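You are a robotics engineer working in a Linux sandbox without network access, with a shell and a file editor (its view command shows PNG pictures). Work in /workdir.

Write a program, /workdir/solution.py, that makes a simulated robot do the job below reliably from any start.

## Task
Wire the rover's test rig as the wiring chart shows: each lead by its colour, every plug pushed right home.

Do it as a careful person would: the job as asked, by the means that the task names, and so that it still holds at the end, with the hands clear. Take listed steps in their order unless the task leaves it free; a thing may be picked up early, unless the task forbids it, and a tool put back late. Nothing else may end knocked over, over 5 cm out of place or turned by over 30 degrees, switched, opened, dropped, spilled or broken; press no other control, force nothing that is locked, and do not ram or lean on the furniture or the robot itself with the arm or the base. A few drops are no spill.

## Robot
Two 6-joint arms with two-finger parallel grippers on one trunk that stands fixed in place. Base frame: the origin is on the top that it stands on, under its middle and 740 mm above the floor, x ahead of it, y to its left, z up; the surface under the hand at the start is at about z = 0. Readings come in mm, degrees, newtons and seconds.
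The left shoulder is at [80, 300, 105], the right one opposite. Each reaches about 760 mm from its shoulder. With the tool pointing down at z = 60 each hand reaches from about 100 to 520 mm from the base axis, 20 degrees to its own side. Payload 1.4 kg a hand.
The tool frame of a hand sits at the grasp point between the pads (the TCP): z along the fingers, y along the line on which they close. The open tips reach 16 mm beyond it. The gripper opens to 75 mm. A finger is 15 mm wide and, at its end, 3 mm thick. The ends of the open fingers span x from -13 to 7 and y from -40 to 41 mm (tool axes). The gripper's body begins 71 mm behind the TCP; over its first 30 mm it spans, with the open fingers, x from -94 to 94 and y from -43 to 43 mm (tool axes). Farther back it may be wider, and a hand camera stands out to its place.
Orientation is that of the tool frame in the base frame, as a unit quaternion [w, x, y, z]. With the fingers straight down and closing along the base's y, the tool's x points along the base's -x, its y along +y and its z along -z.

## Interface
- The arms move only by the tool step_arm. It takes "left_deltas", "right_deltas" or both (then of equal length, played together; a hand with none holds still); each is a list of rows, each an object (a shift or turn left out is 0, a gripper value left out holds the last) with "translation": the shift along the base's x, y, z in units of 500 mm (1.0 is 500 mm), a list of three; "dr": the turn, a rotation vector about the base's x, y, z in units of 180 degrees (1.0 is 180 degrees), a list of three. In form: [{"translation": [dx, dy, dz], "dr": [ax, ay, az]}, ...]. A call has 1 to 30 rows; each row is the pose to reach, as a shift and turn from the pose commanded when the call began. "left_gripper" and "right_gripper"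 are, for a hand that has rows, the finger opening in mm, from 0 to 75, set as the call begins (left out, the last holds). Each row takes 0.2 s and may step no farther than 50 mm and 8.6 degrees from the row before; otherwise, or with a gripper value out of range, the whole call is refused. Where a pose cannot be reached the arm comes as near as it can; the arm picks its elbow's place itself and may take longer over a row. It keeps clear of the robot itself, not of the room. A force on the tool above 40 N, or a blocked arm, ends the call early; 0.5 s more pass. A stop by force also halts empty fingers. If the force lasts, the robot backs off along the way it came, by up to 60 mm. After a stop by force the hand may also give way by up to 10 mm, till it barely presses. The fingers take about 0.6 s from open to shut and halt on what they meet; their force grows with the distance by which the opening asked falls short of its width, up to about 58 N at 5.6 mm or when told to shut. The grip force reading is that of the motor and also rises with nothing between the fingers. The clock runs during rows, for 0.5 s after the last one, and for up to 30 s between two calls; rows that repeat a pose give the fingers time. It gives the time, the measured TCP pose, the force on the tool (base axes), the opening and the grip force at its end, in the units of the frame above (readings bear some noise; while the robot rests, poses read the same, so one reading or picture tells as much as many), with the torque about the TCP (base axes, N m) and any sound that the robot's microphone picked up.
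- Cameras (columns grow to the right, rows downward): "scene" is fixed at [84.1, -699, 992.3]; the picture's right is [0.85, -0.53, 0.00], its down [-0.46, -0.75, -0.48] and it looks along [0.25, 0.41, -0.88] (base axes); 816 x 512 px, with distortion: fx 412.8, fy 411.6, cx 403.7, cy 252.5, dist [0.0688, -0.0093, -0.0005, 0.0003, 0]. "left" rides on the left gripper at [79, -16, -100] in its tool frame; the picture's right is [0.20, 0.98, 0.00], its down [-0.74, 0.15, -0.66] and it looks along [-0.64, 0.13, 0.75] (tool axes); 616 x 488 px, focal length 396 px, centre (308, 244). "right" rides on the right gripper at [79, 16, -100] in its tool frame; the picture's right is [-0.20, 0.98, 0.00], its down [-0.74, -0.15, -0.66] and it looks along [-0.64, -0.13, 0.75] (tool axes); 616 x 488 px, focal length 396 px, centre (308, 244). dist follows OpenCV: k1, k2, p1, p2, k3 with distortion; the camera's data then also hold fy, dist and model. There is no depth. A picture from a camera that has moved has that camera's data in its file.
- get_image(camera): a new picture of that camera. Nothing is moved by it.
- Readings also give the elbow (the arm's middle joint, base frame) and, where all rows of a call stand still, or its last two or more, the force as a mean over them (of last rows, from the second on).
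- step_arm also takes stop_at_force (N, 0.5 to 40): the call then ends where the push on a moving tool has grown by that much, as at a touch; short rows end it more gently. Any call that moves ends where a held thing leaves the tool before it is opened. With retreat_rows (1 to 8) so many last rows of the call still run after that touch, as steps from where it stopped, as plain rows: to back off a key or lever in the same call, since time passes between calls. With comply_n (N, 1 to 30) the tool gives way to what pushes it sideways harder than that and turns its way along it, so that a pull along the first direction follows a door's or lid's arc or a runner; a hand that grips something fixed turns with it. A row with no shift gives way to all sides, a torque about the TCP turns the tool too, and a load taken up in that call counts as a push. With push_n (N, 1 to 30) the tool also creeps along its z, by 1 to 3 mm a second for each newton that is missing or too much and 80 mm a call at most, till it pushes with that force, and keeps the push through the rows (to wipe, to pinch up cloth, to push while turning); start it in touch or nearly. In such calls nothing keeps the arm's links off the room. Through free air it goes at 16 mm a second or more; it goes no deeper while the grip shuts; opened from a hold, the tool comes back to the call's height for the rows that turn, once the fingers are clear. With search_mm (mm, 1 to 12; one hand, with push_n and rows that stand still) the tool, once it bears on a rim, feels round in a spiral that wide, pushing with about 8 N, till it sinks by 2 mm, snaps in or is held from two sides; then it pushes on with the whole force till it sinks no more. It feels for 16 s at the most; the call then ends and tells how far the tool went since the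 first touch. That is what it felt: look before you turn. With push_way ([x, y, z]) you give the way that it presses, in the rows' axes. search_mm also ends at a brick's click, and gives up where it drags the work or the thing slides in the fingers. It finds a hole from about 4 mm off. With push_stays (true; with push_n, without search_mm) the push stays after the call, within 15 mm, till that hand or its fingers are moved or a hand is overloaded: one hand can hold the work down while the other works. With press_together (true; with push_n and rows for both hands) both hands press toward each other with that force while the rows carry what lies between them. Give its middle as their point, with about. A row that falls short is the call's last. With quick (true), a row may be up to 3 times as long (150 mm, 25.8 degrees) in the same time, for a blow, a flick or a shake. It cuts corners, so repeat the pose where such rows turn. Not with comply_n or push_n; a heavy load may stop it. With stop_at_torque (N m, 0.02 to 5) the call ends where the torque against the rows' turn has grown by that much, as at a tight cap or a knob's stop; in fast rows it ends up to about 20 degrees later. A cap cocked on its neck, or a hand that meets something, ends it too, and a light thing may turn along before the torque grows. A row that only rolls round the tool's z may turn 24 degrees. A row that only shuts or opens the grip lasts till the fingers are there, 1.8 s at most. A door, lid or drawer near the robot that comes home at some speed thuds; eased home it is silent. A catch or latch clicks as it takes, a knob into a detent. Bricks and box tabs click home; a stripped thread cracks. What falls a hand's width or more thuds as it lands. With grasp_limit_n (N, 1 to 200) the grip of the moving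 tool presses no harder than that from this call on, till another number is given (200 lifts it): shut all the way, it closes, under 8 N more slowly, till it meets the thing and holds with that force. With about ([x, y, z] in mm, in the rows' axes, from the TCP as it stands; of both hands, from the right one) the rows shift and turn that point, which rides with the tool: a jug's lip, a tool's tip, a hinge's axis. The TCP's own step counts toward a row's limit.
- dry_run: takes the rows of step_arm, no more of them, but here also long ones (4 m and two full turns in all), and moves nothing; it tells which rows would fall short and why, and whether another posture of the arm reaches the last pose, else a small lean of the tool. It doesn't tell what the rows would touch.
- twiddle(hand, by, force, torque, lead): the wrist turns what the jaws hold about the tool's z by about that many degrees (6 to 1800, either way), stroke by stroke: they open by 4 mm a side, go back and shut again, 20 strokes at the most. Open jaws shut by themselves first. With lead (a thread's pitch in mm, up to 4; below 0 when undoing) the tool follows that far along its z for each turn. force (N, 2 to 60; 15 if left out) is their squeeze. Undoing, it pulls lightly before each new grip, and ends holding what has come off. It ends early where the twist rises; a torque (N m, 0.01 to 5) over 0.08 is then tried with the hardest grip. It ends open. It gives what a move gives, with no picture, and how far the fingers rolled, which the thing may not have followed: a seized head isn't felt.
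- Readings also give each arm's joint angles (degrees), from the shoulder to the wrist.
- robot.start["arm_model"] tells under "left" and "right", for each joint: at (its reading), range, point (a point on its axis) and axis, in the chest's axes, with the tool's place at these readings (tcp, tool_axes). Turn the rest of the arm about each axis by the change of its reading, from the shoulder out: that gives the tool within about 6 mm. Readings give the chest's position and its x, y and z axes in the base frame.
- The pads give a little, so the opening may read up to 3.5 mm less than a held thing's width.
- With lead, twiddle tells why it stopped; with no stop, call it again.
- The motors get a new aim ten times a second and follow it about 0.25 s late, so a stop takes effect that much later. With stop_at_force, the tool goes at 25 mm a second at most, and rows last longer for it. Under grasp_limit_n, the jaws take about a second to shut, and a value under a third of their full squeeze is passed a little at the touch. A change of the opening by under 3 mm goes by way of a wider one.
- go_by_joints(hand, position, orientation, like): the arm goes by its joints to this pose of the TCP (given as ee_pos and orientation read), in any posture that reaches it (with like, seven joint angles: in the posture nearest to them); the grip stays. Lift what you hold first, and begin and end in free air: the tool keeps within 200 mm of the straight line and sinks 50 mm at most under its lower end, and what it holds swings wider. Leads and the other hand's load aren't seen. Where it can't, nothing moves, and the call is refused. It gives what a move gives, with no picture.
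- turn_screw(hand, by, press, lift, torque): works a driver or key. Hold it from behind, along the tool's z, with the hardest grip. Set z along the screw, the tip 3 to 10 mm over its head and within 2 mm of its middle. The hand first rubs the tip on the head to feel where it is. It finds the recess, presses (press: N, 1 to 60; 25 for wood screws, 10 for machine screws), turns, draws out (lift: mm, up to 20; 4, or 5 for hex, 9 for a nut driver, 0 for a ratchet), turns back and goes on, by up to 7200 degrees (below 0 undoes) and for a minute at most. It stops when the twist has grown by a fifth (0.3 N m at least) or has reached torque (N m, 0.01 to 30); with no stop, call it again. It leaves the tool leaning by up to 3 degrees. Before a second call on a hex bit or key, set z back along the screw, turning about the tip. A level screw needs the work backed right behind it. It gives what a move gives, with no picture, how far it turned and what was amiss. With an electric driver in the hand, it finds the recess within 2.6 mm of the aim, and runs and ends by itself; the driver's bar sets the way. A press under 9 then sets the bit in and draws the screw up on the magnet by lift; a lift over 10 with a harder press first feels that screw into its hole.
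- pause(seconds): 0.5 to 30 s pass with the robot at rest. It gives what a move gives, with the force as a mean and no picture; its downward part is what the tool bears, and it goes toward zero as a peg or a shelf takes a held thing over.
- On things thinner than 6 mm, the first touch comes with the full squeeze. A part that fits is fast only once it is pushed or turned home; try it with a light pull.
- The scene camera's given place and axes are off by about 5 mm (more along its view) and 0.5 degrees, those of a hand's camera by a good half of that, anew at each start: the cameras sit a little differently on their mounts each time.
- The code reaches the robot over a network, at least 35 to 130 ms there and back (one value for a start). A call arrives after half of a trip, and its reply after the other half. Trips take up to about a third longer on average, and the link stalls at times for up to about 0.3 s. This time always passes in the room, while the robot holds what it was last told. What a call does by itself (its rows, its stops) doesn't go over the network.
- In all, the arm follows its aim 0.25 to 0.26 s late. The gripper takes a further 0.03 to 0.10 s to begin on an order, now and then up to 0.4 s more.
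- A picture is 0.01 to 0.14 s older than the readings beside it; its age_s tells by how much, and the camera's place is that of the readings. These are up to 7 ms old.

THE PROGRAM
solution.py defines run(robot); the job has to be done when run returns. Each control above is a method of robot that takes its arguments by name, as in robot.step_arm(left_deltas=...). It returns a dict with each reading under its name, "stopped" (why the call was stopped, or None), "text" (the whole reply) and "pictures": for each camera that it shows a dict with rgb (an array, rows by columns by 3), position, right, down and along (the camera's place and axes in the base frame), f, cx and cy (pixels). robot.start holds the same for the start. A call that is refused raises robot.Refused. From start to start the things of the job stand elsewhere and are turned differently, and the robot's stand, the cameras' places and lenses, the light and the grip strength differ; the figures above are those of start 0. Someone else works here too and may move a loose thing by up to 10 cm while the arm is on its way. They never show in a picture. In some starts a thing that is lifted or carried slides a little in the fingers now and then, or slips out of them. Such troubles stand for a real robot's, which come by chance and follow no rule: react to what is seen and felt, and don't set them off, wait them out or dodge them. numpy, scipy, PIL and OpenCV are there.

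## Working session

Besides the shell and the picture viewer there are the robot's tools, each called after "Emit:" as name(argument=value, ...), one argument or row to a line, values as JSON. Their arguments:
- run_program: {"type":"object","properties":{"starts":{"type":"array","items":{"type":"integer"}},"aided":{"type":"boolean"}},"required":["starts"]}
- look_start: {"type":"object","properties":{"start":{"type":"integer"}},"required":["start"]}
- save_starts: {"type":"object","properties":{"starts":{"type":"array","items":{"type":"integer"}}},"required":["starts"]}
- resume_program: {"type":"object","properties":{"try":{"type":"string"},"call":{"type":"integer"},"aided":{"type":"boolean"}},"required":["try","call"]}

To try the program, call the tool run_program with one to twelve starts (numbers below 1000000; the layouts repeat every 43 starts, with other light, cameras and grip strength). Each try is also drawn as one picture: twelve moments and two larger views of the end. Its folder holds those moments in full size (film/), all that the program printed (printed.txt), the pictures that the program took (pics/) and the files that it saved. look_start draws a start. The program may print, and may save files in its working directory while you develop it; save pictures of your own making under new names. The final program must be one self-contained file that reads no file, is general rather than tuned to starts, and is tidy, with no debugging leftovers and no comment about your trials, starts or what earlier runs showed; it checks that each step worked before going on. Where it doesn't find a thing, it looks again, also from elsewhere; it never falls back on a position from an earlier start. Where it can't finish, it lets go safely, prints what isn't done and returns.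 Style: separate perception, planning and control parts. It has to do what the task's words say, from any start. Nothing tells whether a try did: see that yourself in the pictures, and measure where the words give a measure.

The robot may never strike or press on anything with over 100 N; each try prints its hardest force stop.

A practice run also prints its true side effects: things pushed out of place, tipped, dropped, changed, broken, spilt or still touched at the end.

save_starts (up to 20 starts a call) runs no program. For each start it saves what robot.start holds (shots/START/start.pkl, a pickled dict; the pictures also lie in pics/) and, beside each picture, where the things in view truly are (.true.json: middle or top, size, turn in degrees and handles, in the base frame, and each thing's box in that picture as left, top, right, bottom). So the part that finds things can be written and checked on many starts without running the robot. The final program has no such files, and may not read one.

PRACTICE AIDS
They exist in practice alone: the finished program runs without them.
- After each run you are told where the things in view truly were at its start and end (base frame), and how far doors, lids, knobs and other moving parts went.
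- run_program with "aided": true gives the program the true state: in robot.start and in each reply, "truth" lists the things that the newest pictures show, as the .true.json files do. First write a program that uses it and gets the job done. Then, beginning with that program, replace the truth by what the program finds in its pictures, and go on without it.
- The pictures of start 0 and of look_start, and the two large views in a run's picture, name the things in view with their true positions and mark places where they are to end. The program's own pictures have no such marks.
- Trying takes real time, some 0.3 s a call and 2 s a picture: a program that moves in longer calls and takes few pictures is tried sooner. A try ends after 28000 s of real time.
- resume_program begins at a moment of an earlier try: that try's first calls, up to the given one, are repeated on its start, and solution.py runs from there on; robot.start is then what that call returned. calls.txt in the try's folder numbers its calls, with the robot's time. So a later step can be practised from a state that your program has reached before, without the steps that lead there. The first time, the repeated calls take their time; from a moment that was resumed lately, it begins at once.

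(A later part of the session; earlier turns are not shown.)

```bash
cd /workdir; cat src/70* src/72*
```

```text
# ======================================================================================
# Control: looking about
# ======================================================================================

class Scout:
    """Moves the hand cameras about, and keeps the room and the calibration up to date with what they see."""

    def __init__(self, arms, room, planner):
        self.arms, self.room, self.planner = arms, room, planner
        self.calibration = room.calibration
        self.marks = RigMarks()
        self.worker = None

    def travel(self, arm, pose, opening=None):
        """Take an empty hand to a pose, with the other arm out of its way."""
        for other in self.arms.values():
            if other is not arm:
                self.park(other)
        arm.follow(self.planner.route(arm.side, arm.joints, arm.joints_for(pose)), opening=opening)

    def visit(self, arm, pose):
        """Take a wide open hand to a pose for a picture; tell whether it got there."""
        try:
            self.travel(arm, pose, 75)
        except Setback:
            return False
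        return True

    def park(self, arm):
        goal = self.planner.aloft(np.zeros(6))
        if np.abs(arm.joints - goal).max() > 4:
            arm.follow(self.planner.route(arm.side, arm.joints, goal))

    def look(self, arm):
        view = arm.look()
        self.register(view)
        return view

    def register(self, view):
        """Correct a view's pose by the rig's marks in it, also if the rig has been moved; tell whether it worked."""
        expected = (view.sample(view.clear, self.room.rig.at(MARKS[None])) > 0.9).sum()
        for reach, least in ((8, 3), (35, 5), (130, 6), (8, 1)):
            if expected >= (3 if reach < 20 else 10) and self._take_marks(view, reach, least):
                return reach < 20 or self._take_marks(view, 8, 3)
        return False

    def _take_marks(self, view, reach, least):
        marks, pixels = self.marks.find(view, self.room.rig, reach)
        taken = len(marks) >= least and (self.calibration.update(view, marks, pixels) or (
            len(marks) >= 6 and self.calibration.update(view, marks, pixels, rig_moved=True)))
        view.tool = self.calibration.tool(view.side, view.joints)
        return taken

    def measure_cameras(self):
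        """Find each camera's place on its hand, from a picture that shows the fingertips against the table."""
        for arm in self.arms.values():
            arm.open(75)
            mount = measure_mount(arm.look())
            for turn, reach in ((0, 170), (-35, 170), (35, 170), (60, 200), (20, 260)):
                if mount is not None:
                    break
                facing = MIRROR[arm.side] * turn
                self.visit(arm, Pose(FOOT[arm.side] + level(facing) * reach + UP * 135, hand_axes(facing, 0)))
                mount = measure_mount(arm.look())
            arm.mount = mount or arm.mount

    def find_rig(self):
        """Look over the table between the arms till the sockets show."""
        for (turn, reach, tilt), side in product(((25, 215, 8), (5, 260, 10), (50, 250, 10), (25, 150, 0),
                                                  (30, 320, 15), (-20, 230, 8)), reversed(SIDES)):
            arm, facing = self.arms[side], MIRROR[side] * turn
            self.calibration.guess_rig(Pose(FOOT[side] + level(facing) * (reach + 15), rot_z(-90)))
            self.visit(arm, Pose(FOOT[side] + level(facing) * reach + UP * (140 + tilt), hand_axes(facing, tilt)))
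            view = arm.look()
            if self._take_marks(view, 150, 7) and self._take_marks(view, 8, 6):
                self.marks.learn(view, self.room.rig)
                self.worker = min(self.arms.values(), key=lambda a: norm(FOOT[a.side] - self.room.rig.p))
                return
        raise GiveUp("the rig was not found")

    def rig_views(self, stations, tilt=0):
        """The worker's registered pictures of the rig; a station is a spot on it, a distance and a turn."""
        worker = self.worker
        for u, v, distance, turn in stations:
            rig = self.room.rig
            pose = self.planner.viewpoint(worker.side, worker.mount, rig.at(vec(u, v, TOP + 5)), distance,
                                          heading(rig.R[:, 1]) + turn, tilt)
            if pose is not None and self.visit(worker, pose):
                view = worker.look()
                if self.register(view):
                    yield view

    def calibrate(self):
        for view in self.rig_views(((0, 20, 220, 0), (-75, 45, 175, 25), (75, 45, 175, -25), (0, 30, 170, -50),
                                    (0, 30, 170, 50))):
            self.marks.learn(view, self.room.rig)

    def find_rig_again(self):
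        next(self.rig_views(((0, 30, 250, 0), (-40, 30, 290, 30), (40, 30, 290, -30), (0, 30, 340, 0)), 10), None)

    def seated_gaps(self):
        """How far each seated plug stands proud of its socket; None for one that is not made out."""
        gaps = {socket: [] for socket in self.room.seated}
        for view in self.rig_views(((-70, 30, 200, 15), (-30, 50, 200, -25), (0, 20, 200, 0), (30, 50, 200, 25),
                                    (70, 30, 200, -15)), 20):
            for socket, colour in self.room.seated.items():
                gap = standing_gap(view, colour, self.room.rig.at(SOCKETS[socket]))
                gaps[socket] += [] if gap is None else [gap]
        return {socket: float(np.median(seen)) if seen else None for socket, seen in gaps.items()}

    def calibrate_helper(self):
        helper = next(arm for arm in self.arms.values() if arm is not self.worker)
        for u, distance in ((50, 220), (20, 290)):
            spot = self.room.rig.at(vec(u * MIRROR[helper.side], 35, TOP + 5))
            pose = self.planner.viewpoint(helper.side, helper.mount, spot, distance)
            if pose is not None and self.visit(helper, pose):
                self.look(helper)

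    def read_chart(self):
        """Look at the chart from one place after another till the colour of each of its dots has been seen twice."""
        arm, votes = self.worker, np.zeros((len(CHART_DOTS), len(COLOURS)))
        for distance, turn in product((380, 440, 320), (0, -15, 15, -30, 30)):
            chart = self.room.chart or self.room.likely_chart
            pose = self.planner.viewpoint(arm.side, arm.mount, chart.at(vec(0, -45, 150)), distance,
                                          heading(chart.R[:, 1]) + turn, 50)
            if pose is None or not self.visit(arm, pose):
                continue
            view = self.look(arm)
            chart = find_chart(view, self.room.likely_chart)
            seen = dot_votes(view, chart)
            if seen is not None:
                self.room.chart, votes = chart, votes + seen
            if wiring_of(votes, 2):
                break
        wiring = wiring_of(votes, 1)
        if wiring is None:
            raise GiveUp("the chart could not be read")
        return wiring

    def sight_plugs(self, view, colour):
        """Note the loose plugs of a colour that a picture shows, and forget those that it should show and does not."""
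        tethered = self.room.anchor(colour) is not None
        found = [plug for plug in find_plugs(view, colour, self.room.is_open, tethered)
                 if self.room.in_sight(view.camera.p, plug.middle)]
        kept = [plug for plug in self.room.plugs[colour]
                if all(norm(plug.middle - new.middle) > 45 for new in found)
                and not (shows(view, plug) and norm(plug.middle - view.camera.p) < 300)]
        self.room.plugs[colour] = sorted(found + kept, key=lambda plug: -plug.score)[:1 if tethered else 2]
        return found

    def search(self, colours, spots, distance=290):
        """Look at one spot after another till each colour is found; a lead is followed from one end to the other."""
        seen = np.full((1, 3), np.inf)
        while True:
            known = [self.room.plugs[colour] for colour in colours]
            far_ends = [ends[0].point(GRIP_SPOT + LEAD_LENGTH) for ends in known
                        if len(ends) == 1 and self.room.anchor(ends[0].colour) is None]
            spot = next((spot for spot in far_ends + ([] if all(known) else spots) if spot[0] > 20
                         and self.room.is_open(spot) and np.linalg.norm((seen - spot)[:, :2], axis=1).min() > 25), None)
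            if spot is None:
                return
            seen = np.vstack([seen, spot])
            view = self.view_of(spot, distance)
            if view is not None:
                seen = np.vstack([seen, self._covered(view)])
                for colour in colours:
                    self.sight_plugs(view, colour)

    def view_of(self, spot, distance):
        """A picture of a spot by the handier arm; None if neither gets one."""
        for arm in sorted(self.arms.values(), key=lambda a: norm(FOOT[a.side] - spot) - 120 * (a is self.worker)):
            pose = self.planner.viewpoint(arm.side, arm.mount, spot, distance)
            if pose is not None and self.visit(arm, pose):
                return self.look(arm)
        return None

    @staticmethod
    def _covered(view):
        """Spots on the table that a picture shows well, with room round them."""
        spots = grid(np.arange(0, ROOM_BACK, 30), np.arange(-900, 901, 30), BODY_RADIUS).reshape(-1, 3)
        around = spots[:, None] + np.array([level(yaw) * 62 for yaw in range(0, 360, 45)])
        near = np.linalg.norm(spots - view.camera.p, axis=1) < 410
        return spots[near & (view.sample(view.clear, around).min(axis=1) > 0.5)]

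    def tether_spots(self, socket, likely):
        """Spots where the free end of a seated lead may lie, the likeliest first."""
        anchor = self.room.rig.at(SOCKETS[socket] * vec(1, 1, 0))
        spots = [anchor + level(yaw) * TETHER + UP * 15 for yaw in range(0, 360, 15)]
        return sorted(spots, key=lambda spot: norm(spot - likely))[:11]

    def table_spots(self):
        """Spots all over the table, those beside the rig first."""
        middle = self.room.rig.p[1]
        rounds = (((330, 460), (400,)), ((330, 460), (540, 260)), ((230, 560), (400, 260, 540)),
                  ((330, 460, 560, 230), (130, 660)), ((0, 120), (150, 260, 400, 540)))
        return [vec(x, middle + wing * aside, BODY_RADIUS)
                for asides, xs in rounds for wing in (-1, 1) for aside in asides for x in xs]


# ======================================================================================
# Control: handling plugs
# ======================================================================================

class Handler:
    """Picks plugs up, lays them down, swivels them in the grip, and pushes or pulls those in a socket."""

    def __init__(self, scout):
        self.scout, self.room, self.planner = scout, scout.room, scout.planner

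    def inspect(self, arm, plug, pin_away):
        """Look closely at a plug; give it as it really lies, and the picture."""
        facing = plug.yaw + (0 if pin_away else 180)
        facing += 65 if wrap(heading(plug.middle - FOOT[arm.side]) - facing) > 0 else -65
        pose = self.planner.viewpoint(arm.side, arm.mount, plug.middle, 185, facing)
        if pose is None:
            raise Setback(f"there is no view of the {plug.colour} plug")
        self.scout.travel(arm, pose, GRIP_OPENING)
        view = self.scout.look(arm)
        near = [new for new in self.scout.sight_plugs(view, plug.colour) if norm(new.middle - plug.middle) < 60]
        if not near:
            self.room.plugs[plug.colour] = [known for known in self.room.plugs[plug.colour] if known is not plug]
            raise Setback(f"the {plug.colour} plug is not where it was seen")
        return near[0], view

    def pick(self, arm, plug, grasp):
        """Take a plug in a firm grip; give it as it lay, and the grasp as it was made."""
        plug, first = self.inspect(arm, plug, grasp.pin_away)
        grasp = self.planner.regrasp(grasp, plug)
        if grasp is None:
            raise Setback(f"the {plug.colour} plug lies out of reach")
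        self.scout.travel(arm, grasp.pose(plug).shifted(UP * 32))
        closer = fit_plug([first, self.scout.look(arm)], plug, self.room.anchor(plug.colour) is not None)
        if closer.score > 0.5 and norm(closer.middle - plug.middle) < 20:
            plug = closer
        pose = grasp.pose(plug)
        arm.line(pose.shifted(UP * 16), GRIP_POINT, 12)
        arm.settle(pose.shifted(UP * 16), GRIP_POINT)
        if plug.middle[2] < 10:
            self.touch_down(arm, pose)
        else:
            arm.line(pose, GRIP_POINT, 6)
            arm.settle(pose, GRIP_POINT)
        arm.grip_firmly()
        if not arm.holds_plug:
            raise Setback(f"the fingers did not close on the {plug.colour} plug alone")
        return plug, grasp

    @staticmethod
    def touch_down(arm, pose):
        """Lower the hand toward a pose, and past it, till the table stops it."""
        arm.line(pose.shifted(UP * 7), GRIP_POINT, 5)
        height = arm.pose.at(GRIP_POINT)[2]
        for depth in np.arange(-4, 14, 3):
            arm.follow([arm.joints_for(pose.shifted(-UP * depth))])
            before, height = height, arm.pose.at(GRIP_POINT)[2]
            if before - height < 1.2 and height - (pose.at(GRIP_POINT)[2] - depth) > 2:
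                return

    def tow(self, arm, colour, pose):
        arm.follow(self.planner.route(arm.side, arm.joints, arm.joints_for(pose), colour))
        self.check_grip(arm, colour)

    @staticmethod
    def check_grip(arm, colour):
        if not arm.holds_plug:
            raise Setback(f"the {colour} plug slipped out of the fingers")

    def lift(self, arm, height):
        arm.follow([self.planner.raised(arm.side, arm.joints, height)])

    def release(self, arm):
        """Open the fingers and draw them back."""
        pose = arm.pose
        arm.open(GRIP_OPENING if self.room.is_open(pose.p) else SOCKET_OPENING)
        arm.line(pose.shifted(UP * 12 - pose.R[:, 2] * 15), step=12)

    def let_go(self, arm):
        self.release(arm)
        self.lift(arm, arm.pose.p[2] + 45)

    def relay(self, arm, plug, grasp, laid):
        """Lay a plug somewhere else, towing its lead."""
        plug, grasp = self.pick(arm, plug, grasp)
        goal = grasp.pose(Plug(laid.colour, laid.middle + UP * (plug.middle[2] - plug.lowest - BODY_RADIUS),
                               plug_axis(laid.yaw, plug.dip)))
        self.tow(arm, laid.colour, goal.shifted(UP * 20))
        arm.line(goal.shifted(UP * 2), GRIP_POINT, 6)
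        self.let_go(arm)

    def lay_out(self, arm, layout):
        """Hoist the held lead and let its other end down where it is to lie; the next tow lays it down."""
        end = layout.free_end
        over = self.planner.hanging(arm.side, end.point(-70))
        start = self.planner.raised(arm.side, arm.joints, 170)
        arm.follow([start, self.planner.hoisted(start)])
        arm.follow([self.planner.hoisted(over), over])
        arm.rest(6)
        self.check_grip(arm, end.colour)

    def put_down(self, arm, layout):
        """Leave the held plug on the table, where the layout has the free end."""
        end = layout.free_end
        grasp = self.planner.grasp(arm.side, end, True)
        if grasp is not None:
            self.tow(arm, end.colour, grasp.pose(end).shifted(UP * 26))
        self.let_go(arm)

    def grip_standing(self, arm, colour, socket):
        """Close the fingers on the plug in a socket; give it as they hold it."""
        held = Plug(colour, GRIP_POINT, rot_y(12) @ UP)
        del self.room.seated[socket]
        axes = self.planner.upright(arm.side, arm.mount, held, socket)
        self.room.seated[socket] = colour
        if axes is None:
            raise Setback(f"socket {SOCKET_NAMES[socket]} is out of reach")

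        def grip_pose(rise):
            return Pose.placing(held.point(0), self.room.rig.at(SOCKETS[socket]) + UP * rise, axes)

        self.scout.travel(arm, grip_pose(28), SOCKET_OPENING)
        view = arm.look()
        if not self.scout.register(view):
            raise Setback(f"socket {SOCKET_NAMES[socket]} could not be made out")
        pose = grip_pose(standing_gap(view, colour, self.room.rig.at(SOCKETS[socket])) or 0)
        arm.line(pose.shifted(UP * 12), GRIP_POINT, 8)
        arm.settle(pose.shifted(UP * 12), GRIP_POINT)
        arm.line(pose, GRIP_POINT, 6)
        arm.settle(pose, GRIP_POINT)
        arm.grip_firmly()
        if arm.opening < 9:
            del self.room.seated[socket]
            raise Setback(f"the {colour} plug has left socket {SOCKET_NAMES[socket]}")
        return held

    @staticmethod
    def push_home(arm, held):
        """Push a plug down its socket till it goes no further, or plainly is not in it."""
        for force, step in arm.press(held.tip, -UP, uprighted(arm.pose.R, held)):
            depth = TOP - arm.pose.at(held.tip)[2]
            if (force > 10 and depth < 4.5) or (force > 14 and depth > PIN_LENGTH - 2 and step < 0.8):
                break
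        arm.relax()

    @staticmethod
    def pull_out(arm, held):
        """Draw a plug up out of its socket; tell whether it came."""
        start = arm.pose
        for _ in arm.press(GRIP_POINT, UP, start.R):
            if arm.pose.at(held.tip)[2] > TOP - 2:
                arm.line(start.shifted(UP * max(TOP + 12 - start.at(held.tip)[2], 5)), GRIP_POINT, 6)
                return True
        arm.relax()
        return False

    def leave_home(self, arm, colour, socket):
        """Let go of a plug in its socket, and push it again while it stands proud; tell whether it ends home."""
        for _ in range(3):
            self.release(arm)
            view = arm.look()
            gap = standing_gap(view, colour, self.room.rig.at(SOCKETS[socket])) if self.scout.register(view) else None
            if gap is None or gap < 0.9:
                self.lift(arm, arm.pose.p[2] + 45)
                return True
            self.push_home(arm, self.grip_standing(arm, colour, socket))
        self.let_go(arm)
        return False

    def push_again(self, arm, colour, socket):
        self.push_home(arm, self.grip_standing(arm, colour, socket))
        return self.leave_home(arm, colour, socket)

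    def unplug(self, arm, colour, socket):
        """Pull a seated plug out, and keep it in the hand."""
        if not self.pull_out(arm, self.grip_standing(arm, colour, socket)):
            raise Setback(f"the {colour} plug would not come out")
        del self.room.seated[socket]

    def swivel(self, arm, slant, layout):
        """Turn the held plug toward the camera: its pin bears on the rig while the hand circles round it."""
        colour = layout.free_end.colour
        plan = self.planner.swivel(arm.side, slant, layout.free_end.middle, layout.socket)
        if plan is None:
            raise Setback(f"there is no room to swivel the {colour} plug")
        self.tow(arm, colour, plan.poses()[0].shifted(UP * 28 - level(plan.yaw) * 12))
        before = self.room.rig
        self.scout.look(arm)
        moved = self.room.rig @ before.inverse()
        poses, ahead = [moved @ pose for pose in plan.poses()], moved.R @ level(plan.yaw)
        arm.line(poses[0].shifted(-ahead * 9), PIVOT, 8)
        arm.settle(poses[0].shifted(-ahead * 9), PIVOT, 1.5)
        arm.grip_lightly()
        push = 0.8
        for pose in poses:
            for _ in range(5):
                arm.follow([arm.joints_for(pose)], load=arm.loading(PIVOT, ahead * push))
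                behind = (pose.at(PIVOT) - arm.pose.at(PIVOT)) @ ahead
                push = np.clip(push + np.clip(0.15 * behind, -0.5, 0.5), 0.3, 3.5)
                if behind < 3:
                    break
        arm.grip_firmly()
        arm.line(arm.pose.shifted(-ahead * 6))
        self.lift(arm, 85)
        self.check_grip(arm, colour)
```

```bash
cd /workdir; cat src/74* src/80*
```

```text
class Insertion:
    """Puts the held plug into a socket.

    The joints stop a little at random, but the readings tell where. So the tip is set over the hole by
    repeated run-ups of two joints and let down by the shoulder alone. It first lands beside the hole, which
    tells how far the plug is from the camera. Each miss is measured in a picture.
    """

    TURRET, SHOULDER, WRIST = 0, 1, 3
    HOVERS, LANDINGS = 4, 6

    def __init__(self, handler, arm, colour, socket):
        self.handler, self.scout, self.planner = handler, handler.scout, handler.planner
        self.arm, self.colour, self.socket = arm, colour, socket
        self.pivot, self.doubt = vec(6, 0, 10.5), 3
        self.views, self.held = [], None
        self.lags, self.rest = [arm.LAG], None

    @property
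    def hole(self):
        return self.scout.room.rig.at(SOCKETS[self.socket])

    @property
    def ball(self):
        """The middle of the pin's round tip, in the tool frame."""
        return self.held.point(TIP_BALL)

    @property
    def lean(self):
        return norm(turn_of(uprighted(self.arm.pose.R, self.held) @ self.arm.pose.R.T))

    def look(self):
        """Fit the held plug to a new picture, and to the last ones unless it has slid; tell if the rig was seen."""
        view = self.arm.look()
        registered = self.scout.register(view)
        self.held = fit_held([view], self.colour, self.pivot, self.doubt)
        if self.views:
            pooled = fit_held(self.views + [view], self.colour, self.pivot, self.doubt)
            if edge_match(view, pooled) > 0.9 * edge_match(view, self.held) or self.held.score < 0.5:
                self.held = pooled
            else:
                self.views = []
        self.views = self.views[-2:] + [view]
        return registered

    def plug_sits_well(self):
        """Whether the plug was made out, at a slant and a depth in the fingers that will do."""
        return (self.held.score > 0.4 and WORK_SLANTS[0] < slant_of(self.held) < WORK_SLANTS[1]
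                and 5 < grip_spot(self.held) < 26)

    def run(self):
        for _ in range(self.HOVERS):
            self._hover(self._approach())
            if self._find_hole() and self._push():
                return
            if not self.handler.pull_out(self.arm, self.held):
                return
            self.doubt = 2
        raise Setback(f"the {self.colour} plug would not go into socket {SOCKET_NAMES[self.socket]}")

    def _upright(self):
        if not self.plug_sits_well():
            raise Setback(f"the {self.colour} plug sits badly in the fingers")
        axes = self.planner.upright(self.arm.side, self.arm.mount, self.held, self.socket)
        if axes is None:
            raise Setback(f"socket {SOCKET_NAMES[self.socket]} is out of reach")
        return axes

    def _approach(self):
        """Bring the plug down on the camera's side of the socket, from where it can shove arching leads aside."""
        height = 22
        for _ in range(4):
            hole, axes = self.hole, self._upright()
            back = unit(axes[:, 0] * vec(1, 1, 0)) * (14 + height / 2)
            self.handler.tow(self.arm, self.colour, Pose.placing(self.held.tip, hole + UP * height + back, axes))
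            registered = self.look()
            if registered and norm(self.hole - hole) < 10:
                return uprighted(axes, self.held)
            height = 22 if registered else 75
        raise Setback(f"socket {SOCKET_NAMES[self.socket]} could not be made out")

    def _hover(self, axes):
        """Hold the plug so that the shoulder alone will set it down upright beside the hole."""
        arm, tip = self.arm, self.held.tip
        q = arm.joints_for(Pose.placing(tip, self.hole + axes[:, 1] * 6, axes))
        q[self.SHOULDER] += 8 / jacobian(arm.side, q, tip)[2, self.SHOULDER]
        hover = arm.calibration.tool(arm.side, q)
        arm.line(hover, tip, 8)
        arm.settle(hover, tip, 2)
        self.rest = (arm.command + arm.joints) / 2

    def _find_hole(self):
        """Set the tip down till it sinks into the hole; give up if the plug comes to lean, or rests on a lead."""
        tip, pose = self.ball, self.arm.pose
        goal = self._read(tip) + self.hole + pose.R[:, 1] * 6 + UP * PIN_RADIUS - pose.at(tip)
        for landing in range(self.LANDINGS):
            aimed = self._aim(tip, goal, 0.3 if landing else 1.5)
            if self._lower(tip, goal[2] - (2.5 if landing else 9)):
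                return landing > 0
            miss = self._measure_miss()
            if miss is None:
                return False
            if miss[2] > 1.3 and norm(miss[:2]) < 3:
                return True
            if self.lean > 5.5:
                return False
            goal = self._landing(aimed, tip, self._read(tip)[2]) + miss
            self._rise(tip, goal[2] + 3.5)
        return False

    def _push(self):
        """Push the plug in; tell whether it is deep enough to stand by itself."""
        snaps = self.arm.link.count("snap")
        self.handler.push_home(self.arm, self.held)
        if self.arm.link.count("snap") > snaps:
            return True
        self.look()
        front = self.views[-1].tool.at(self.held.point(0)) - self.hole
        return self.held.score > 0.4 and front[2] < 6.5 and norm(front[:2]) < 2.5

    def _read(self, point):
        """Where the readings put a point of the tool."""
        return forward(self.arm.side, self.arm.joints).at(point)

    def _landing(self, q, tip, height):
        """Where, by the readings, the shoulder alone brings the tip down to a height."""
        spot, way = forward(self.arm.side, q).at(tip), jacobian(self.arm.side, q, tip)[:, self.SHOULDER]
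        return spot + way * (height - spot[2]) / way[2]

    def _still(self):
        """A command that leaves the joints where they are, and does not follow those that a lead pulls on."""
        steering = np.isin(range(6), (self.TURRET, self.SHOULDER, self.WRIST))
        return np.where(steering, (self.arm.command + self.arm.joints) / 2, self.rest)

    def _aim(self, tip, goal, within):
        """Run up with the turret and the wrist till the tip would land on the goal; give the joints' readings."""
        arm, steering = self.arm, [self.TURRET, self.SHOULDER, self.WRIST]
        for run_up in range(12):
            q = arm.joints
            slope = jacobian(arm.side, q, tip)[:, steering]
            turns = np.zeros(6)
            turns[steering] = np.linalg.solve(slope, goal - self._landing(q, tip, goal[2]))
            off = np.zeros(6)
            off[steering] = np.abs(turns[steering]) * np.linalg.norm(slope[:2], axis=0)
            moving = (off > within * (1 + run_up / 10)) | (run_up == 0)
            moving &= np.isin(range(6), (self.TURRET, self.WRIST))
            if not moving.any():
                break
            lag, still = np.nanmean(self.lags[-12:] + [arm.LAG], axis=0), self._still()
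            back = np.minimum(turns, 0) - 0.5
            arm.play([np.where(moving, q + step, still)
                      for step in (back - lag, back - lag, back + lag, *[turns + lag] * 3)])
            self.lags.append(np.where(moving, arm.command - arm.joints, np.nan))
        return arm.joints

    def _lower(self, tip, floor):
        """Let the tip down till it bears on something; tell whether it got below the floor instead."""
        arm, shoulder, command = self.arm, np.eye(6)[self.SHOULDER], self._still()
        command[self.SHOULDER] = arm.joints[self.SHOULDER] + arm.LAG[self.SHOULDER]
        free_lag = arm.LAG[self.SHOULDER] + 0.3
        while True:
            height = self._read(tip)[2]
            command = command + 0.45 * shoulder
            arm.play([command - 0.22 * shoulder, command])
            lag = (command - arm.joints)[self.SHOULDER]
            if self._read(tip)[2] < floor:
                return True
            if height - self._read(tip)[2] > 1.6:
                free_lag = lag
            elif lag > min(free_lag + 0.8, 2.6):
                return False

    def _measure_miss(self):
        """The way from the resting tip to the hole's mouth; None if it is not made out or not down on the rig."""
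        if not self.look() or self.held.score < 0.4:
            return None
        view, mouth = self.views[-1], self.hole + UP * PIN_RADIUS
        if view.tool.at(self.ball)[2] > mouth[2] + 8:
            return None
        on_top = view.on_level(view.project(self.ball, view.mount), mouth[2])
        if norm(mouth - on_top) < 3.5:
            return mouth - view.tool.at(self.ball)
        self.pivot, self.doubt = self.held.middle + view.tool.local(on_top) - self.ball, 0.4
        self.held = fit_held(self.views, self.colour, self.pivot, self.doubt, [slant_of(self.held)])
        return mouth - on_top

    def _rise(self, tip, height):
        """Take the load off the tip and lift it by the shoulder."""
        arm, command = self.arm, self._still()
        rate = jacobian(arm.side, arm.joints, tip)[2, self.SHOULDER]
        command[self.SHOULDER] = arm.joints[self.SHOULDER] - arm.LAG[self.SHOULDER]
        for _ in range(5):
            short = height - self._read(tip)[2]
            if short < 1:
                return
            command[self.SHOULDER] += short / rate
            arm.play([command.copy()] * 2)


# ======================================================================================
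# The job
# ======================================================================================

class Job:
    """Wires one lead after another. After a setback it frees the hands, looks again and goes on."""

    STEPS_PER_LEAD, CHECKS = 16, 4

    def __init__(self, robot):
        self.link = Link(robot)
        calibration = Calibration()
        calibration.guess_rig(Pose(vec(270, 0, 0), rot_z(-90)))
        self.arms = {side: Arm(self.link, side, calibration) for side in SIDES}
        self.room = Room(calibration)
        self.planner = Planner(self.room)
        self.scout = Scout(self.arms, self.room, self.planner)
        self.handler = Handler(self.scout)
        self.wiring, self.layouts, self.in_hand = None, {}, None
        self.hints = {colour: [] for colour in COLOURS}
        self.steps = dict.fromkeys(COLOURS, 0)
        self.misses = dict.fromkeys(COLOURS, 0)
        self.pops_explained = 0

    @property
    def worker(self):
        return self.scout.worker

    def unfinished(self):
        """The leads that are not wired yet, in the order of work: one that is begun, then from the middle out."""
        def rank(colour):
            return (self.steps[colour] // 8, self.room.anchor(colour) is None,
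                    np.abs(SOCKETS[list(self.wiring[colour]), 0]).max())
        return sorted((colour for colour, sockets in self.wiring.items()
                       if any(self.room.seated.get(socket) != colour for socket in sockets)), key=rank)

    def run(self):
        self.survey()
        for _ in range(self.CHECKS):
            self.wire()
            if self.check():
                break
        else:
            raise GiveUp("not every plug was seen to be right home")
        if self.unfinished():
            raise GiveUp("there were too many setbacks")

    def survey(self):
        self.scout.measure_cameras()
        self.scout.find_rig()
        self.scout.calibrate()
        self.wiring = self.scout.read_chart()
        self.scout.calibrate_helper()
        self.scout.search(COLOURS, self.scout.table_spots())

    def wire(self):
        while self.unfinished() and self.steps[self.unfinished()[0]] < self.STEPS_PER_LEAD:
            colour = self.unfinished()[0]
            self.steps[colour] += 1
            try:
                if self.room.anchor(colour) is None:
                    self.first_end(colour)
                else:
                    self.second_end(colour)
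            except Setback as setback:
                self.recover(colour, setback)

    def check(self):
        """Look at the seated plugs, and push the doubtful ones again; tell whether there were none.

        An empty socket looks much like a white plug, so those are felt for after a stray pop.
        """
        stray_pop, self.pops_explained = self.link.count("pop") > self.pops_explained, self.link.count("pop")
        doubtful = [(self.room.seated[socket], socket) for socket, gap in self.scout.seated_gaps().items()
                    if gap is None or gap > 1.2 or (stray_pop and self.room.seated[socket] == "white")]
        sound = True
        for colour, socket in doubtful:
            try:
                sound &= self.handler.push_again(self.worker, colour, socket)
            except Setback as setback:
                sound = False
                self.recover(colour, setback)
        return sound and self.link.count("pop") == self.pops_explained

    def first_end(self, colour):
        """Seat one end of a loose lead, or bring the lead within the worker's reach."""
        self.scout.search([colour], self.hints[colour] + self.scout.table_spots())
        ends = self.room.plugs[colour]
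        if not ends:
            raise Setback(f"the {colour} lead was not found")
        choices = [(grasp, end) for end in ends for grasp in [self.planner.grasp(self.worker.side, end, True)] if grasp]
        if not choices:
            return self.relay(colour, ends)
        grasp, end = min(choices, key=lambda choice: choice[0].cost + self.planner.chance.random()
                         + max(0, 30 - self.room.crowding(colour, choice[1].middle)) / 10)
        layout = self.plan_layout(colour, self.wiring[colour])
        slant = self.take(end, grasp)
        self.handler.lay_out(self.worker, layout)
        self.seat(colour, layout.socket, slant)

    def second_end(self, colour):
        """Seat the free end of a lead; if it cannot be taken, lay the lead out anew."""
        anchor, layout = self.room.anchor(colour), self.layouts[colour]
        if layout.socket != anchor:
            layout = self.plan_layout(colour, [anchor])
        self.scout.search([colour], self.scout.tether_spots(anchor, layout.free_end.middle), 240)
        ends = self.room.plugs[colour]
        grasp = self.planner.grasp(self.worker.side, ends[0], True) if ends else None
        if grasp is None or self.misses[colour] >= 3:
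            return self.lay_out_anew(colour, anchor)
        slant = self.take(ends[0], grasp)
        self.seat(colour, next(socket for socket in self.wiring[colour] if socket != anchor), slant)

    def relay(self, colour, ends):
        plan = self.planner.relay(self.worker.side, ends)
        if plan is None:
            raise Setback(f"neither arm reaches the {colour} lead")
        end, grasp, laid, dragged = plan
        self.handler.relay(self.arms[grasp.side], end, grasp, laid)
        self.room.plugs[colour] = [laid] + ([dragged] if dragged else [other for other in ends if other is not end])

    def lay_out_anew(self, colour, anchor):
        self.misses[colour] = 0
        self.handler.unplug(self.worker, colour, anchor)
        self.in_hand, self.room.plugs[colour] = colour, []
        self.pops_explained += 1
        layout = self.plan_layout(colour, self.wiring[colour])
        self.handler.lay_out(self.worker, layout)
        self.seat(colour, layout.socket, None)

    def plan_layout(self, colour, sockets):
        layout = self.planner.layout(self.worker.side, colour, sockets) or self.layouts.get(colour)
        if layout is None:
            raise Setback(f"there is no room to lay the {colour} lead out")
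        self.layouts[colour] = layout
        return layout

    def take(self, plug, grasp):
        """Pick a plug up for work; give its slant in the hand."""
        plug, grasp = self.handler.pick(self.worker, plug, grasp)
        self.in_hand, self.room.plugs[plug.colour] = plug.colour, []
        return grasp.slant(plug)

    def seat(self, colour, socket, slant):
        """Swivel the held plug, unless its slant is None, then push it home and let go."""
        for _ in range(3):
            if slant is not None:
                self.handler.swivel(self.worker, slant, self.layouts[colour])
            insertion = Insertion(self.handler, self.worker, colour, socket)
            insertion.look()
            slant = slant_of(insertion.held) if insertion.held.score > 0.55 else -45
            if insertion.plug_sits_well() or slant > WORK_SLANTS[0]:
                break
        insertion.run()
        self.room.seated[socket], self.in_hand, self.misses[colour] = colour, None, 0
        self.handler.leave_home(self.worker, colour, socket)

    def recover(self, colour, setback):
        print(f"Trying again: {setback}.")
        self.misses[colour] += 1
        self.free_hands()
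        lowest = min((arm.pose.p for arm in self.arms.values()), key=lambda place: place[2])
        self.hints[colour] = [vec(lowest[0], lowest[1], BODY_RADIUS)]
        if colour in self.layouts:
            self.hints[colour].append(self.layouts[colour].free_end.middle)
        self.room.plugs[colour] = []
        self.scout.find_rig_again()

    def free_hands(self):
        """Put down what a hand still holds, and raise the open hands."""
        colour, self.in_hand = self.in_hand, None
        for arm in self.arms.values():
            with suppress(Setback):
                if colour is not None and arm is self.worker and arm.holds_plug:
                    arm.grip_firmly()
                    self.handler.lift(arm, 100)
                    self.handler.put_down(arm, self.layouts[colour])
            with suppress(Setback):
                if arm.opening < SOCKET_OPENING + 3 or arm.pose.p[2] < 60:
                    self.handler.let_go(arm)

    def finish(self):
        self.free_hands()
        for arm in self.arms.values():
            with suppress(Setback):
                self.scout.park(arm)


def run(robot):
    job = Job(robot)
    try:
        job.run()
        print("Every lead is wired as the chart shows.")
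    except (GiveUp, Setback) as reason:
        left = COLOURS if job.wiring is None else job.unfinished()
        print(f"Not done, since {reason}. Still to be wired: {', '.join(left) or 'none'}.")
    job.finish()
```

```bash
cd /workdir; cat dev/tr.py dev/hooks.py; for r in 1 3 10 5 7; do echo == $r; grep -n -i -E "stopped|SETBACK" runs/042_start$r/log.txt | cut -c1-220 | head -20; done
```

```text
import builtins
_log=None
def say(*a):
    global _log
    _log=_log or open('log.txt','w'); builtins.print(f'[{Dev.calls}]',*a,file=_log,flush=True)
T0=_time.time()
def clock(): return 't%.0f w%.0f c%.0f'%(Dev.job.link.reply['time'],_time.time()-T0,_time.process_time())
def print(*a): say('**',*a,clock()); builtins.print(f'[{Dev.calls}]',*a)
def hs(h): return 'slant %.1f s %.1f x %.1f y %.1f sc %.2f'%(slant_of(h),grip_spot(h),h.middle[0]+(10.5-h.middle[2])*h.axis[0]/h.axis[2],h.middle[1],h.score)
def rl(p): return Dev.room.rig.local(p).round(0)
_short=short
def short(x):
    if isinstance(x,Layout): return f'L({SOCKET_NAMES[x.socket]} end {rl(x.free_end.middle)[:2]})'
    if isinstance(x,Plug): return f'{x.colour}{x.middle.round(0)} rig{rl(x.middle)[:2]} y{x.yaw:.0f} d{x.dip:.0f} s{x.score:.2f}'
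    return _short(x) if not isinstance(x,(tuple,list)) else '['+' '.join(short(y) for y in x[:6])+']'
def true_gaps():
    return ' '.join('%s%.1f'%(t['name'][0],t['centre'][2]-50.5) for t in Dev.truth if t['name'].endswith('jack plug') and 45<t['centre'][2]<66)
_sw=Handler.swivel
def _swivel(self,arm,slant,layout):
    f=Planner.swivel
    def g(s,*a):
        r=f(s,*a); say('  swivel',short(r)); return r
    Planner.swivel=g
    try: _sw(self,arm,slant,layout)
    finally: Planner.swivel=f
Handler.swivel=_swivel
_press=Arm.press
def press(self,point,way,axes):
    for force,step in _press(self,point,way,axes):
        say('      press',way[2],force,'step %.1f depth %.1f'%(step,TOP-self.pose.at(point)[2]),'w',self.opening,'F',self.link.reply[self.side+'_contact_force'],'turn',turn_of(self.pose.R@axes.T)); yield force,step
Arm.press=press
after(Insertion,'_aim',lambda s,r,tip,goal,w: setattr(s,'note','aim %s h %.1f lean %.1f'%((s._landing(r,tip,goal[2])-goal)[:2],s._read(tip)[2]-goal[2],s.lean)))
after(Insertion,'_lower',lambda s,r,tip,floor: say('    ',s.note,'lower',r,'%.1f'%(s._read(tip)[2]-floor)) if r else setattr(s,'note',s.note+' lag %.1f'%(s.arm.command-s.arm.joints)[1]))
after(Insertion,'_measure_miss',lambda s,r: say('    ',s.note,'miss',r if r is None else s.scout.room.rig.R.T@r,hs(s.held),len(s.views),'lean %.1f'%s.lean))
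after(Insertion,'_push',lambda s,r: say('    PUSH',r,s.colour,SOCKET_NAMES[s.socket],hs(s.held),clock()))
after(Insertion,'_approach',lambda s,r: say('    approach',hs(s.held),'turn %.0f'%wrap(heading(-r[:,0])-heading(s.scout.room.rig.R[:,1]))))
_il=Insertion.look
def il(s):
    first=s.held is None; r=_il(s)
    if first: say('   sits',s.plug_sits_well(),hs(s.held))
    return r
Insertion.look=il
_sg=standing_gap
def standing_gap(view,colour,hole):
    r=_sg(view,colour,hole)
    if not Dev.audit: say('    gap',colour,r,'true',true_gaps())
    return r
Dev.audit=False
_gaps=Scout.seated_gaps
def gaps(s):
    Dev.audit=True; r=_gaps(s); Dev.audit=False; say('AUDIT',r,'true',true_gaps(),clock()); return r
Scout.seated_gaps=gaps
after(Arm,'grip_firmly',lambda s,r: None if s.holds_plug else say('   grip',s.opening,s.squeeze,'at',s.pose.at(GRIP_POINT)))
after(Scout,'register',lambda s,r,v: None if r or (v.sample(v.clear,s.room.rig.at(MARKS[None]))>.9).sum()<5 else say('   (not registered)'))
after(Scout,'read_chart',lambda s,r: say('chart',s.room.chart.p,'%.0f'%heading(s.room.chart.R[:,0]),r))
after(Scout,'calibrate',lambda s,r: say('rig',s.room.rig.p,'%.0f'%heading(s.room.rig.R[:,0]),s.worker.side,clock()))
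after(Scout,'find_rig_again',lambda s,r: say('rig',s.room.rig.p,'%.0f'%heading(s.room.rig.R[:,0])))
after(Scout,'search',lambda s,r,cols,*a: [say('search',short(s.room.plugs[c])) for c in cols])
trace(Handler,'pick','relay','lay_out','unplug','put_down','push_again')
_init=Job.__init__
def _job(self,robot):
    Dev.job=self; _init(self,Spy(robot)); Dev.room=self.room
Job.__init__=_job
def capped(f):
    def g(self,*a):
        if _time.time()>DEADLINE or Dev.setbacks>=MAX_SETBACKS: raise GiveUp('dev cap')
        return f(self,*a)
    return g
Dev.setbacks=0
after(Job,'recover',lambda s,r,*a: setattr(Dev,'setbacks',Dev.setbacks+1))
Job.first_end=capped(Job.first_end); Job.second_end=capped(Job.second_end)

# ---------------------------------------------------------------- development hooks
import pickle, os, time as _time
np.set_printoptions(precision=1,suppress=True,linewidth=220)
class Dev:
    n=0; rigs=[]; views=[]; truth=[]; link=None; calls=0
def say(*a): print(f'[{Dev.calls}]',*a)
class Spy:
    def __init__(s,r): s._r=r; s.start=r.start; s.Refused=r.Refused
    def __getattr__(s,k):
        f=getattr(s._r,k)
        def g(**a):
            Dev.calls+=1; r=f(**a)
            if k=='get_image': Dev.truth=r.get('truth') or []; Dev.rigs=Dev.rigs or [t for t in Dev.truth if t['name']=='test rig']
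            for l in r.get('text','').splitlines():
                if k!='dry_run' and ('heard' in l or 'reach' in l): say('   !',l[:200])
            if r.get('stopped'): say('   ! stopped',r['stopped'])
            return r
        return g
_look=Arm.look
def look(self):
    v=_look(self); import traceback
    d=dict(rgb=cv2.imencode('.png',v.rgb.astype('u1'))[1],f=v.f,centre=v.centre,side=v.side,joints=v.joints,mount=(v.mount.p,v.mount.R),opening=v.opening,
           tool=(v.tool.p,v.tool.R),state=self.calibration.state.copy(),truth=Dev.truth,who=[f.name for f in traceback.extract_stack()[-5:-1]],call=Dev.calls)
    os.makedirs('views',exist_ok=True); pickle.dump(d,open(f'views/{Dev.calls:04d}.pkl','wb')); return v
Arm.look=look
def true_plugs(col,cal=None):
    out=[]
    for t in Dev.truth:
        if t['name']==col+' jack plug':
            a,b=t['yaw']+90,t['tilt']; out.append((vec(*t['centre']),vec(sin(b)*cos(a),sin(b)*sin(a),cos(b))))
    return out
def trace(cls,*names):
    for n in names:
        def wrap_(f,n=n):
            def g(self,*a,**k):
                say('>',n,*[short(x) for x in a]); t=_time.process_time()
                try: r=f(self,*a,**k)
                except Setback as e: say('  SETBACK in',n,e); raise
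                if r is not None: say('  <',n,short(r),'%.0fs'%(_time.process_time()-t))
                return r
            return g
        setattr(cls,n,wrap_(getattr(cls,n)))
def short(x):
    if isinstance(x,Plug): return f'{x.colour}{x.middle} y{x.yaw:.0f} d{x.dip:.0f} s{x.score:.2f}'
    if isinstance(x,Arm): return x.side
    if isinstance(x,Grasp): return f'G({x.side} t{x.tilt} {"away" if x.pin_away else "toward"})'
    if isinstance(x,Swivel): return f'S({Dev.room.rig.local(x.corner)} y{x.yaw:.0f} a{x.slant:.0f} t{x.last_tilt})'
    if isinstance(x,Pose): return f'P({x.p})'
    if isinstance(x,View): return 'view'
    if isinstance(x,(tuple,list)): return '['+' '.join(short(y) for y in x[:6])+']'
    if isinstance(x,float): return '%.2f'%x
    return str(x)[:60]
def true_rig():
    r=Dev.rig_truth; return Pose(vec(*r['centre'][:2],0)+rot_z(r['yaw'])@[0,-60,0],rot_z(r['yaw']))
def held_true(arm,col,fresh=True):
    "true centre (s=11) and pin direction of the held plug, in my world frame"
    if fresh: arm.link.robot.get_image(camera=arm.side); Dev.calls-=0
    P=arm.pose; W=Dev.room.rig@true_rig().inverse()
    for t in Dev.truth:
        if t['name']==col+' jack plug' and norm(W.at(vec(*t['centre']))-P.p)<45:
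            f=level(heading(np.cross(P.R[:,1],UP))); return W.at(vec(*t['centre'])),t['tilt'],f
def held_truth(arm,col,msg=''):
    r=held_true(arm,col); P=arm.pose
    if r is None: return say('   truth',msg,'not seen; w',arm.opening)
    tilt=angle_of(P.R[:,2]@r[2],-P.R[2,2]); say('   truth',msg,'centre in tool',P.local(r[0]),'slant %.0f (or %.0f)'%(tilt-r[1],tilt+r[1]),'w',arm.opening,arm.squeeze)
def set_world(room,robot):
    T=[t for t in (robot.start.get('truth') or [])+Dev.rigs if t['name']=='test rig']; Dev.room=room
    if T: Dev.rig_truth=T[0]; say('rig error',room.rig.p-true_rig().p,'%.1f'%wrap(heading(room.rig.R[:,0])-T[0]['yaw']))
def after(cls,name,fn):
    f=getattr(cls,name)
    def g(self,*a,**k):
        r=f(self,*a,**k); fn(self,r,*a); return r
    setattr(cls,name,g)
== 1
108:[411]    ! stopped stopped in row 2 (left hand): the force on the tool passed its limit at 45 N (the readings are from after the stop); the commanded pose is now the measured one
109:[412]   SETBACK in unplug the left arm was stopped: stopped in row 2 (left hand): the force on the tool passed its limit at 45 N (the readings are from after the stop); the commanded pose is now the measured one
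110:[412] ** Trying again: the left arm was stopped: stopped in row 2 (left hand): the force on the tool passed its limit at 45 N (the readings are from after the stop); the commanded pose is now the measured one. t641 w
== 3
42:[198]   SETBACK in pick the white plug is not where it was seen
43:[198]   SETBACK in relay the white plug is not where it was seen
94:[398]    ! stopped stopped in row 3 (right hand): the force on the tool passed its limit at 40 N (the readings are from after the stop); the commanded pose is now the measured one
95:[399] ** Trying again: the right arm was stopped: stopped in row 3 (right hand): the force on the tool passed its limit at 40 N (the readings are from after the stop); the commanded pose is now the measured one. t617 
== 10
32:[171]    ! stopped stopped in row 3 (right hand): the held thing left the tool; the commanded pose is now the measured one
33:[172] ** Trying again: the right arm was stopped: stopped in row 3 (right hand): the held thing left the tool; the commanded pose is now the measured one. t266 w418 c31
145:[628]    ! stopped stopped in row 2 (right hand): the force on the tool passed its limit at 44 N (the readings are from after the stop); the commanded pose is now the measured one
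146:[629]   SETBACK in unplug the right arm was stopped: stopped in row 2 (right hand): the force on the tool passed its limit at 44 N (the readings are from after the stop); the commanded pose is now the measured one
147:[629] ** Trying again: the right arm was stopped: stopped in row 2 (right hand): the force on the tool passed its limit at 44 N (the readings are from after the stop); the commanded pose is now the measured one. t948
== 5
10:[52]    ! stopped stopped in row 4 (right hand): the force on the tool passed its limit at 40 N (the readings are from after the stop); the commanded pose is now the measured one
11:[53]   SETBACK in pick the right arm was stopped: stopped in row 4 (right hand): the force on the tool passed its limit at 40 N (the readings are from after the stop); the commanded pose is now the measured one
12:[53] ** Trying again: the right arm was stopped: stopped in row 4 (right hand): the force on the tool passed its limit at 40 N (the readings are from after the stop); the commanded pose is now the measured one. t94 w1
17:[75]   SETBACK in pick the fingers did not close on the green plug alone
22:[86]   SETBACK in pick the green plug is not where it was seen
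27:[94]   SETBACK in pick the green plug is not where it was seen
== 7
104:[372] ** Trying again: the right arm was stopped: out of reach. t610 w949 c67
115:[400]   SETBACK in pick the white plug is not where it was seen
116:[400]   SETBACK in relay the white plug is not where it was seen
122:[410]   SETBACK in pick the white plug is not where it was seen
123:[410]   SETBACK in relay the white plug is not where it was seen
```

```bash
cd /workdir; sed -n 100,112p runs/042_start1/log.txt | cut -c1-200; echo; sed -n 72,100p runs/042_start3/log.txt | cut -c1-200; echo; sed -n 138,148p runs/042_start10/log.txt | cut -c1-200; ls runs/042_start1 runs/042_start1/views | tr '\n' ' '; sed -n 400,413p runs/042_start1/calls.txt | cut -c1-200; cat dev/vs.py dev/lib.py
```

```text
[387]       press -1.0 3 step 0.2 depth 13.7 w 11.0 F [0.6, -1.4, 10.0] turn [ 0.1 -0.1 -0.1]
[388]       press -1.0 7 step 0.2 depth 13.9 w 11.0 F [0.7, -0.6, 13.2] turn [ 0.2 -0.1  0. ]
[389]       press -1.0 11 step 0.2 depth 14.1 w 11.0 F [1.4, -2.1, 19.5] turn [ 0.2 -0.1  0.1]
[390]       press -1.0 15 step 0.2 depth 14.3 w 11.0 F [0.2, -0.8, 21.0] turn [ 0.3 -0.1  0. ]
[394]     gap white -0.25 true w0.5 g0.5
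[401] search [white[295. -12.   7.] rig[189.  67.] y-40 d10 s0.84]
[401] > unplug left white 8
[403]     gap white None true w0.5 g0.5
[411]    ! stopped stopped in row 2 (left hand): the force on the tool passed its limit at 45 N (the readings are from after the stop); the commanded pose is now the measured one
[412]   SETBACK in unplug the left arm was stopped: stopped in row 2 (left hand): the force on the tool passed its limit at 45 N (the readings are from after the stop); the commanded pose is now the m
[412] ** Trying again: the left arm was stopped: stopped in row 2 (left hand): the force on the tool passed its limit at 45 N (the readings are from after the stop); the commanded pose is now the meas
[417] rig [293.4 189.4   0. ] -109
[417] ** Not done, since dev cap. Still to be wired: white, yellow, red, blue, green. t648 w1011 c69

[331]     approach slant 14.2 s 13.3 x 11.6 y 0.3 sc 0.98 turn -0
[342]      aim [-1.2  0.6] h 8.5 lean 1.6 lag 1.9 miss [ 5.8 -1.4  0. ] slant 15.0 s 14.8 x 10.3 y 0.1 sc 0.94 3 lean 1.4
[356]      aim [-0.2  0.4] h 3.5 lean 1.4 lower True -0.8
[357]       press -1.0 3 step 2.6 depth 5.3 w 10.9 F [5.8, 0.4, 4.8] turn [0.4 0.  0.1]
[358]       press -1.0 7 step 2.9 depth 8.1 w 10.9 F [-0.8, -2.8, 9.0] turn [0.3 0.1 0.2]
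[359]       press -1.0 11 step 2.3 depth 10.5 w 10.9 F [1.8, -1.1, 15.4] turn [0.2 0.  0. ]
[360]    ! heard: snap
[360]       press -1.0 15 step 1.3 depth 11.8 w 10.9 F [3.1, -0.4, 20.7] turn [ 0.2 -0.1  0. ]
[361]       press -1.0 19 step 1.7 depth 13.4 w 10.9 F [-0.3, 0.1, 25.1] turn [ 0.1  0.3 -0.2]
[362]     PUSH True white LIGHT STRIP slant 15.0 s 14.8 x 10.3 y 0.1 sc 0.94 t573 w1079 c60
[365]     gap white 3.25 true w0.5 w4.5 g0.5 g0.5
[367]     gap white 3.25 true w0.5 w4.5 g0.5 g0.5
[377]       press -1.0 3 step 1.2 depth 12.6 w 11.2 F [1.9, 2.7, 11.6] turn [ 0.1 -0.2 -0.1]
[378]       press -1.0 7 step 0.8 depth 13.5 w 11.2 F [2.1, -0.7, 14.4] turn [ 0.1 -0.1  0.2]
[379]       press -1.0 11 step -0.1 depth 13.4 w 11.2 F [0.4, 1.4, 18.7] turn [ 0.1 -0.1 -0.1]
[380]       press -1.0 15 step 0.1 depth 13.5 w 11.2 F [0.4, 2.2, 22.3] turn [ 0.3 -0.  -0.1]
[384]     gap white 2.25 true w0.5 w3.5 g0.5 g0.5
[386]     gap white 2.5 true w0.5 w3.5 g0.5 g0.5
[394]       press -1.0 3 step 0.4 depth 10.3 w 11.0 F [4.5, 2.0, 12.6] turn [-0.   0.1 -0. ]
[395]       press -1.0 7 step 1.0 depth 11.3 w 11.0 F [2.9, 1.6, 14.6] turn [-0.  -0.1 -0.1]
[396]       press -1.0 11 step 0.2 depth 11.5 w 11.0 F [2.5, 0.4, 18.7] turn [0.2 0.1 0.1]
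[397]       press -1.0 15 step -0.0 depth 11.5 w 11.0 F [1.6, 0.7, 21.0] turn [ 0.1 -0.  -0.2]
[398]    ! stopped stopped in row 3 (right hand): the force on the tool passed its limit at 40 N (the readings are from after the stop); the commanded pose is now the measured one
[399] ** Trying again: the right arm was stopped: stopped in row 3 (right hand): the force on the tool passed its limit at 40 N (the readings are from after the stop); the commanded pose is now the me
[404] rig [ 266.7 -105.4    0. ] -97
[404] search [yellow[229. 203.   5.] rig[-301.  -76.] y-177 d-0 s0.77 yellow[515. 220.   5.] rig[-354.  206.] y2 d0 s0.77]
[404] > relay left yellow[229. 203.   5.] rig[-301.  -76.] y-177 d-0 s0.77 G(left t7 toward) yellow[196. 135.   6.] rig[-230. -100.] y140 d-0 s0.00
[404] > pick left yellow[229. 203.   5.] rig[-301.  -76.] y-177 d-0 s0.77 G(left t7 toward)
[418]   < pick [yellow[229. 204.   3.] rig[-302.  -76.] y-177 d1 s0.66 G(left t7 toward)] 1s

[609]   swivel None
[609] ** Trying again: there is no room to swivel the yellow plug. t913 w1564 c89
[611] > put_down right L(A end [-262.    1.])
[617] rig [ 264.7 -192.8    0. ] -90
[619] search [yellow[251.  72.   5.] rig[-265.  -11.] y51 d0 s0.85]
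[619] > unplug right yellow 0
[621]     gap yellow 0.0 true y0.5 w0.5 w0.5 g0.5 g1.5
[628]    ! stopped stopped in row 2 (right hand): the force on the tool passed its limit at 44 N (the readings are from after the stop); the commanded pose is now the measured one
[629]   SETBACK in unplug the right arm was stopped: stopped in row 2 (right hand): the force on the tool passed its limit at 44 N (the readings are from after the stop); the commanded pose is now the
[629] ** Trying again: the right arm was stopped: stopped in row 2 (right hand): the force on the tool passed its limit at 44 N (the readings are from after the stop); the commanded pose is now the me
[634] rig [ 264.8 -192.8    0. ] -90
runs/042_start1: calls.txt film film.png log.txt pics printed.txt solution.py views  runs/042_start1/views: 0004.pkl 0006.pkl 0009.pkl 0012.pkl 0014.pkl 0016.pkl 0018.pkl 0020.pkl 0022.pkl 0024.pkl 0026.pkl 0029.pkl 0031.pkl 0033.pkl 0035.pkl 0037.pkl 0040.pkl 0042.pkl 0044.pkl 0047.pkl 0049.pkl 0063.pkl 0065.pkl 0078.pkl 0101.pkl 0103.pkl 0112.pkl 0137.pkl 0140.pkl 0142.pkl 0144.pkl 0162.pkl 0164.pkl 0166.pkl 0168.pkl 0184.pkl 0186.pkl 0188.pkl 0190.pkl 0208.pkl 0210.pkl 0212.pkl 0227.pkl 0229.pkl 0238.pkl 0256.pkl 0259.pkl 0261.pkl 0263.pkl 0282.pkl 0284.pkl 0286.pkl 0288.pkl 0305.pkl 0307.pkl 0309.pkl 0321.pkl 0342.pkl 0344.pkl 0353.pkl 0378.pkl 0380.pkl 0394.pkl 0398.pkl 0401.pkl 0403.pkl 0417.pkl 400 626.0 s step_arm
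401 626.1 s get_image
402 630.2 s step_arm
403 630.2 s get_image
404 632.4 s step_arm
405 633.4 s step_arm
406 634.4 s step_arm
407 635.3 s step_arm
408 637.5 s step_arm
409 638.5 s step_arm
410 639.5 s step_arm
411 640.4 s step_arm
412 641.2 s go_by_joints
413 642.4 s step_arm
# vs.py cols scale gain run:call ... : montage of chosen views
exec(open('/workdir/dev/lib.py').read())
cols,k,g=int(sys.argv[1]),float(sys.argv[2]),float(sys.argv[3]); ims=[]
for a in sys.argv[4:]:
    v=V(a); im=cv2.resize(bgr(v,g),None,fx=k,fy=k,interpolation=cv2.INTER_AREA); cv2.putText(im,f"{a} {v.d['call']} {v.side[0]} {v.d['who'][-2]}",(4,12),0,.42,(0,255,255),1); ims.append(im)
mont(ims,cols,'/workdir/v/m.png')
import glob,pickle,sys,time,json; sys.path.insert(0,'/workdir'); from mont import mont
for f in sorted(glob.glob('/workdir/src/*.py')): exec(compile(open(f).read(),f,'exec'))
np.set_printoptions(precision=2,suppress=True,linewidth=200)
def bgr(v,g=1.): return np.ascontiguousarray(np.clip(v.rgb[:,:,::-1]*g,0,255).astype('u1'))
def draw(im,v,p,col=(0,255,0),txt=''):
    px=np.clip(v.project(p.point([-14,0,16,28,46])),-999,2000).astype(int); cv2.line(im,px[0],px[-1],col,1); cv2.circle(im,px[0],2,(0,0,255),-1); cv2.circle(im,px[1],2,(255,0,0),-1)
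    a=unit(np.cross(p.axis,p.middle-v.camera.p))
    for w in(-1,1): cv2.polylines(im,[(v.project(p.point([0,25,28,28,36,36,46])+np.outer([6,6,4.5,3.6,2.55,1.65,1.65],a)*w)*8).astype('i4')],False,col,1,cv2.LINE_AA,3)
    cv2.putText(im,txt,px[2]+[14,0],0,.45,col,1)
def loadview(f):
    d=pickle.load(open(f,'rb')); v=View(dict(rgb=cv2.imdecode(d['rgb'],1),f=d['f'],cx=d['centre'][0]+.5,cy=d['centre'][1]+.5),d['side'],d['joints'],Pose(*d['mount']),d['opening']); v.tool=Pose(*d['tool']); v.d=d; v.rig=Calibration._rig(d['state']); return v
def V(a):
    "run_start:call, or batch/start:call -> the last view at or before that call"
    r,c=a.split(':'); r=r.replace('/','_start'); fs=[f for f in sorted(glob.glob(f'/workdir/runs/0{r}/views/*.pkl')) if int(f[-8:-4])<=int(c)]; return loadview(fs[-1])
```

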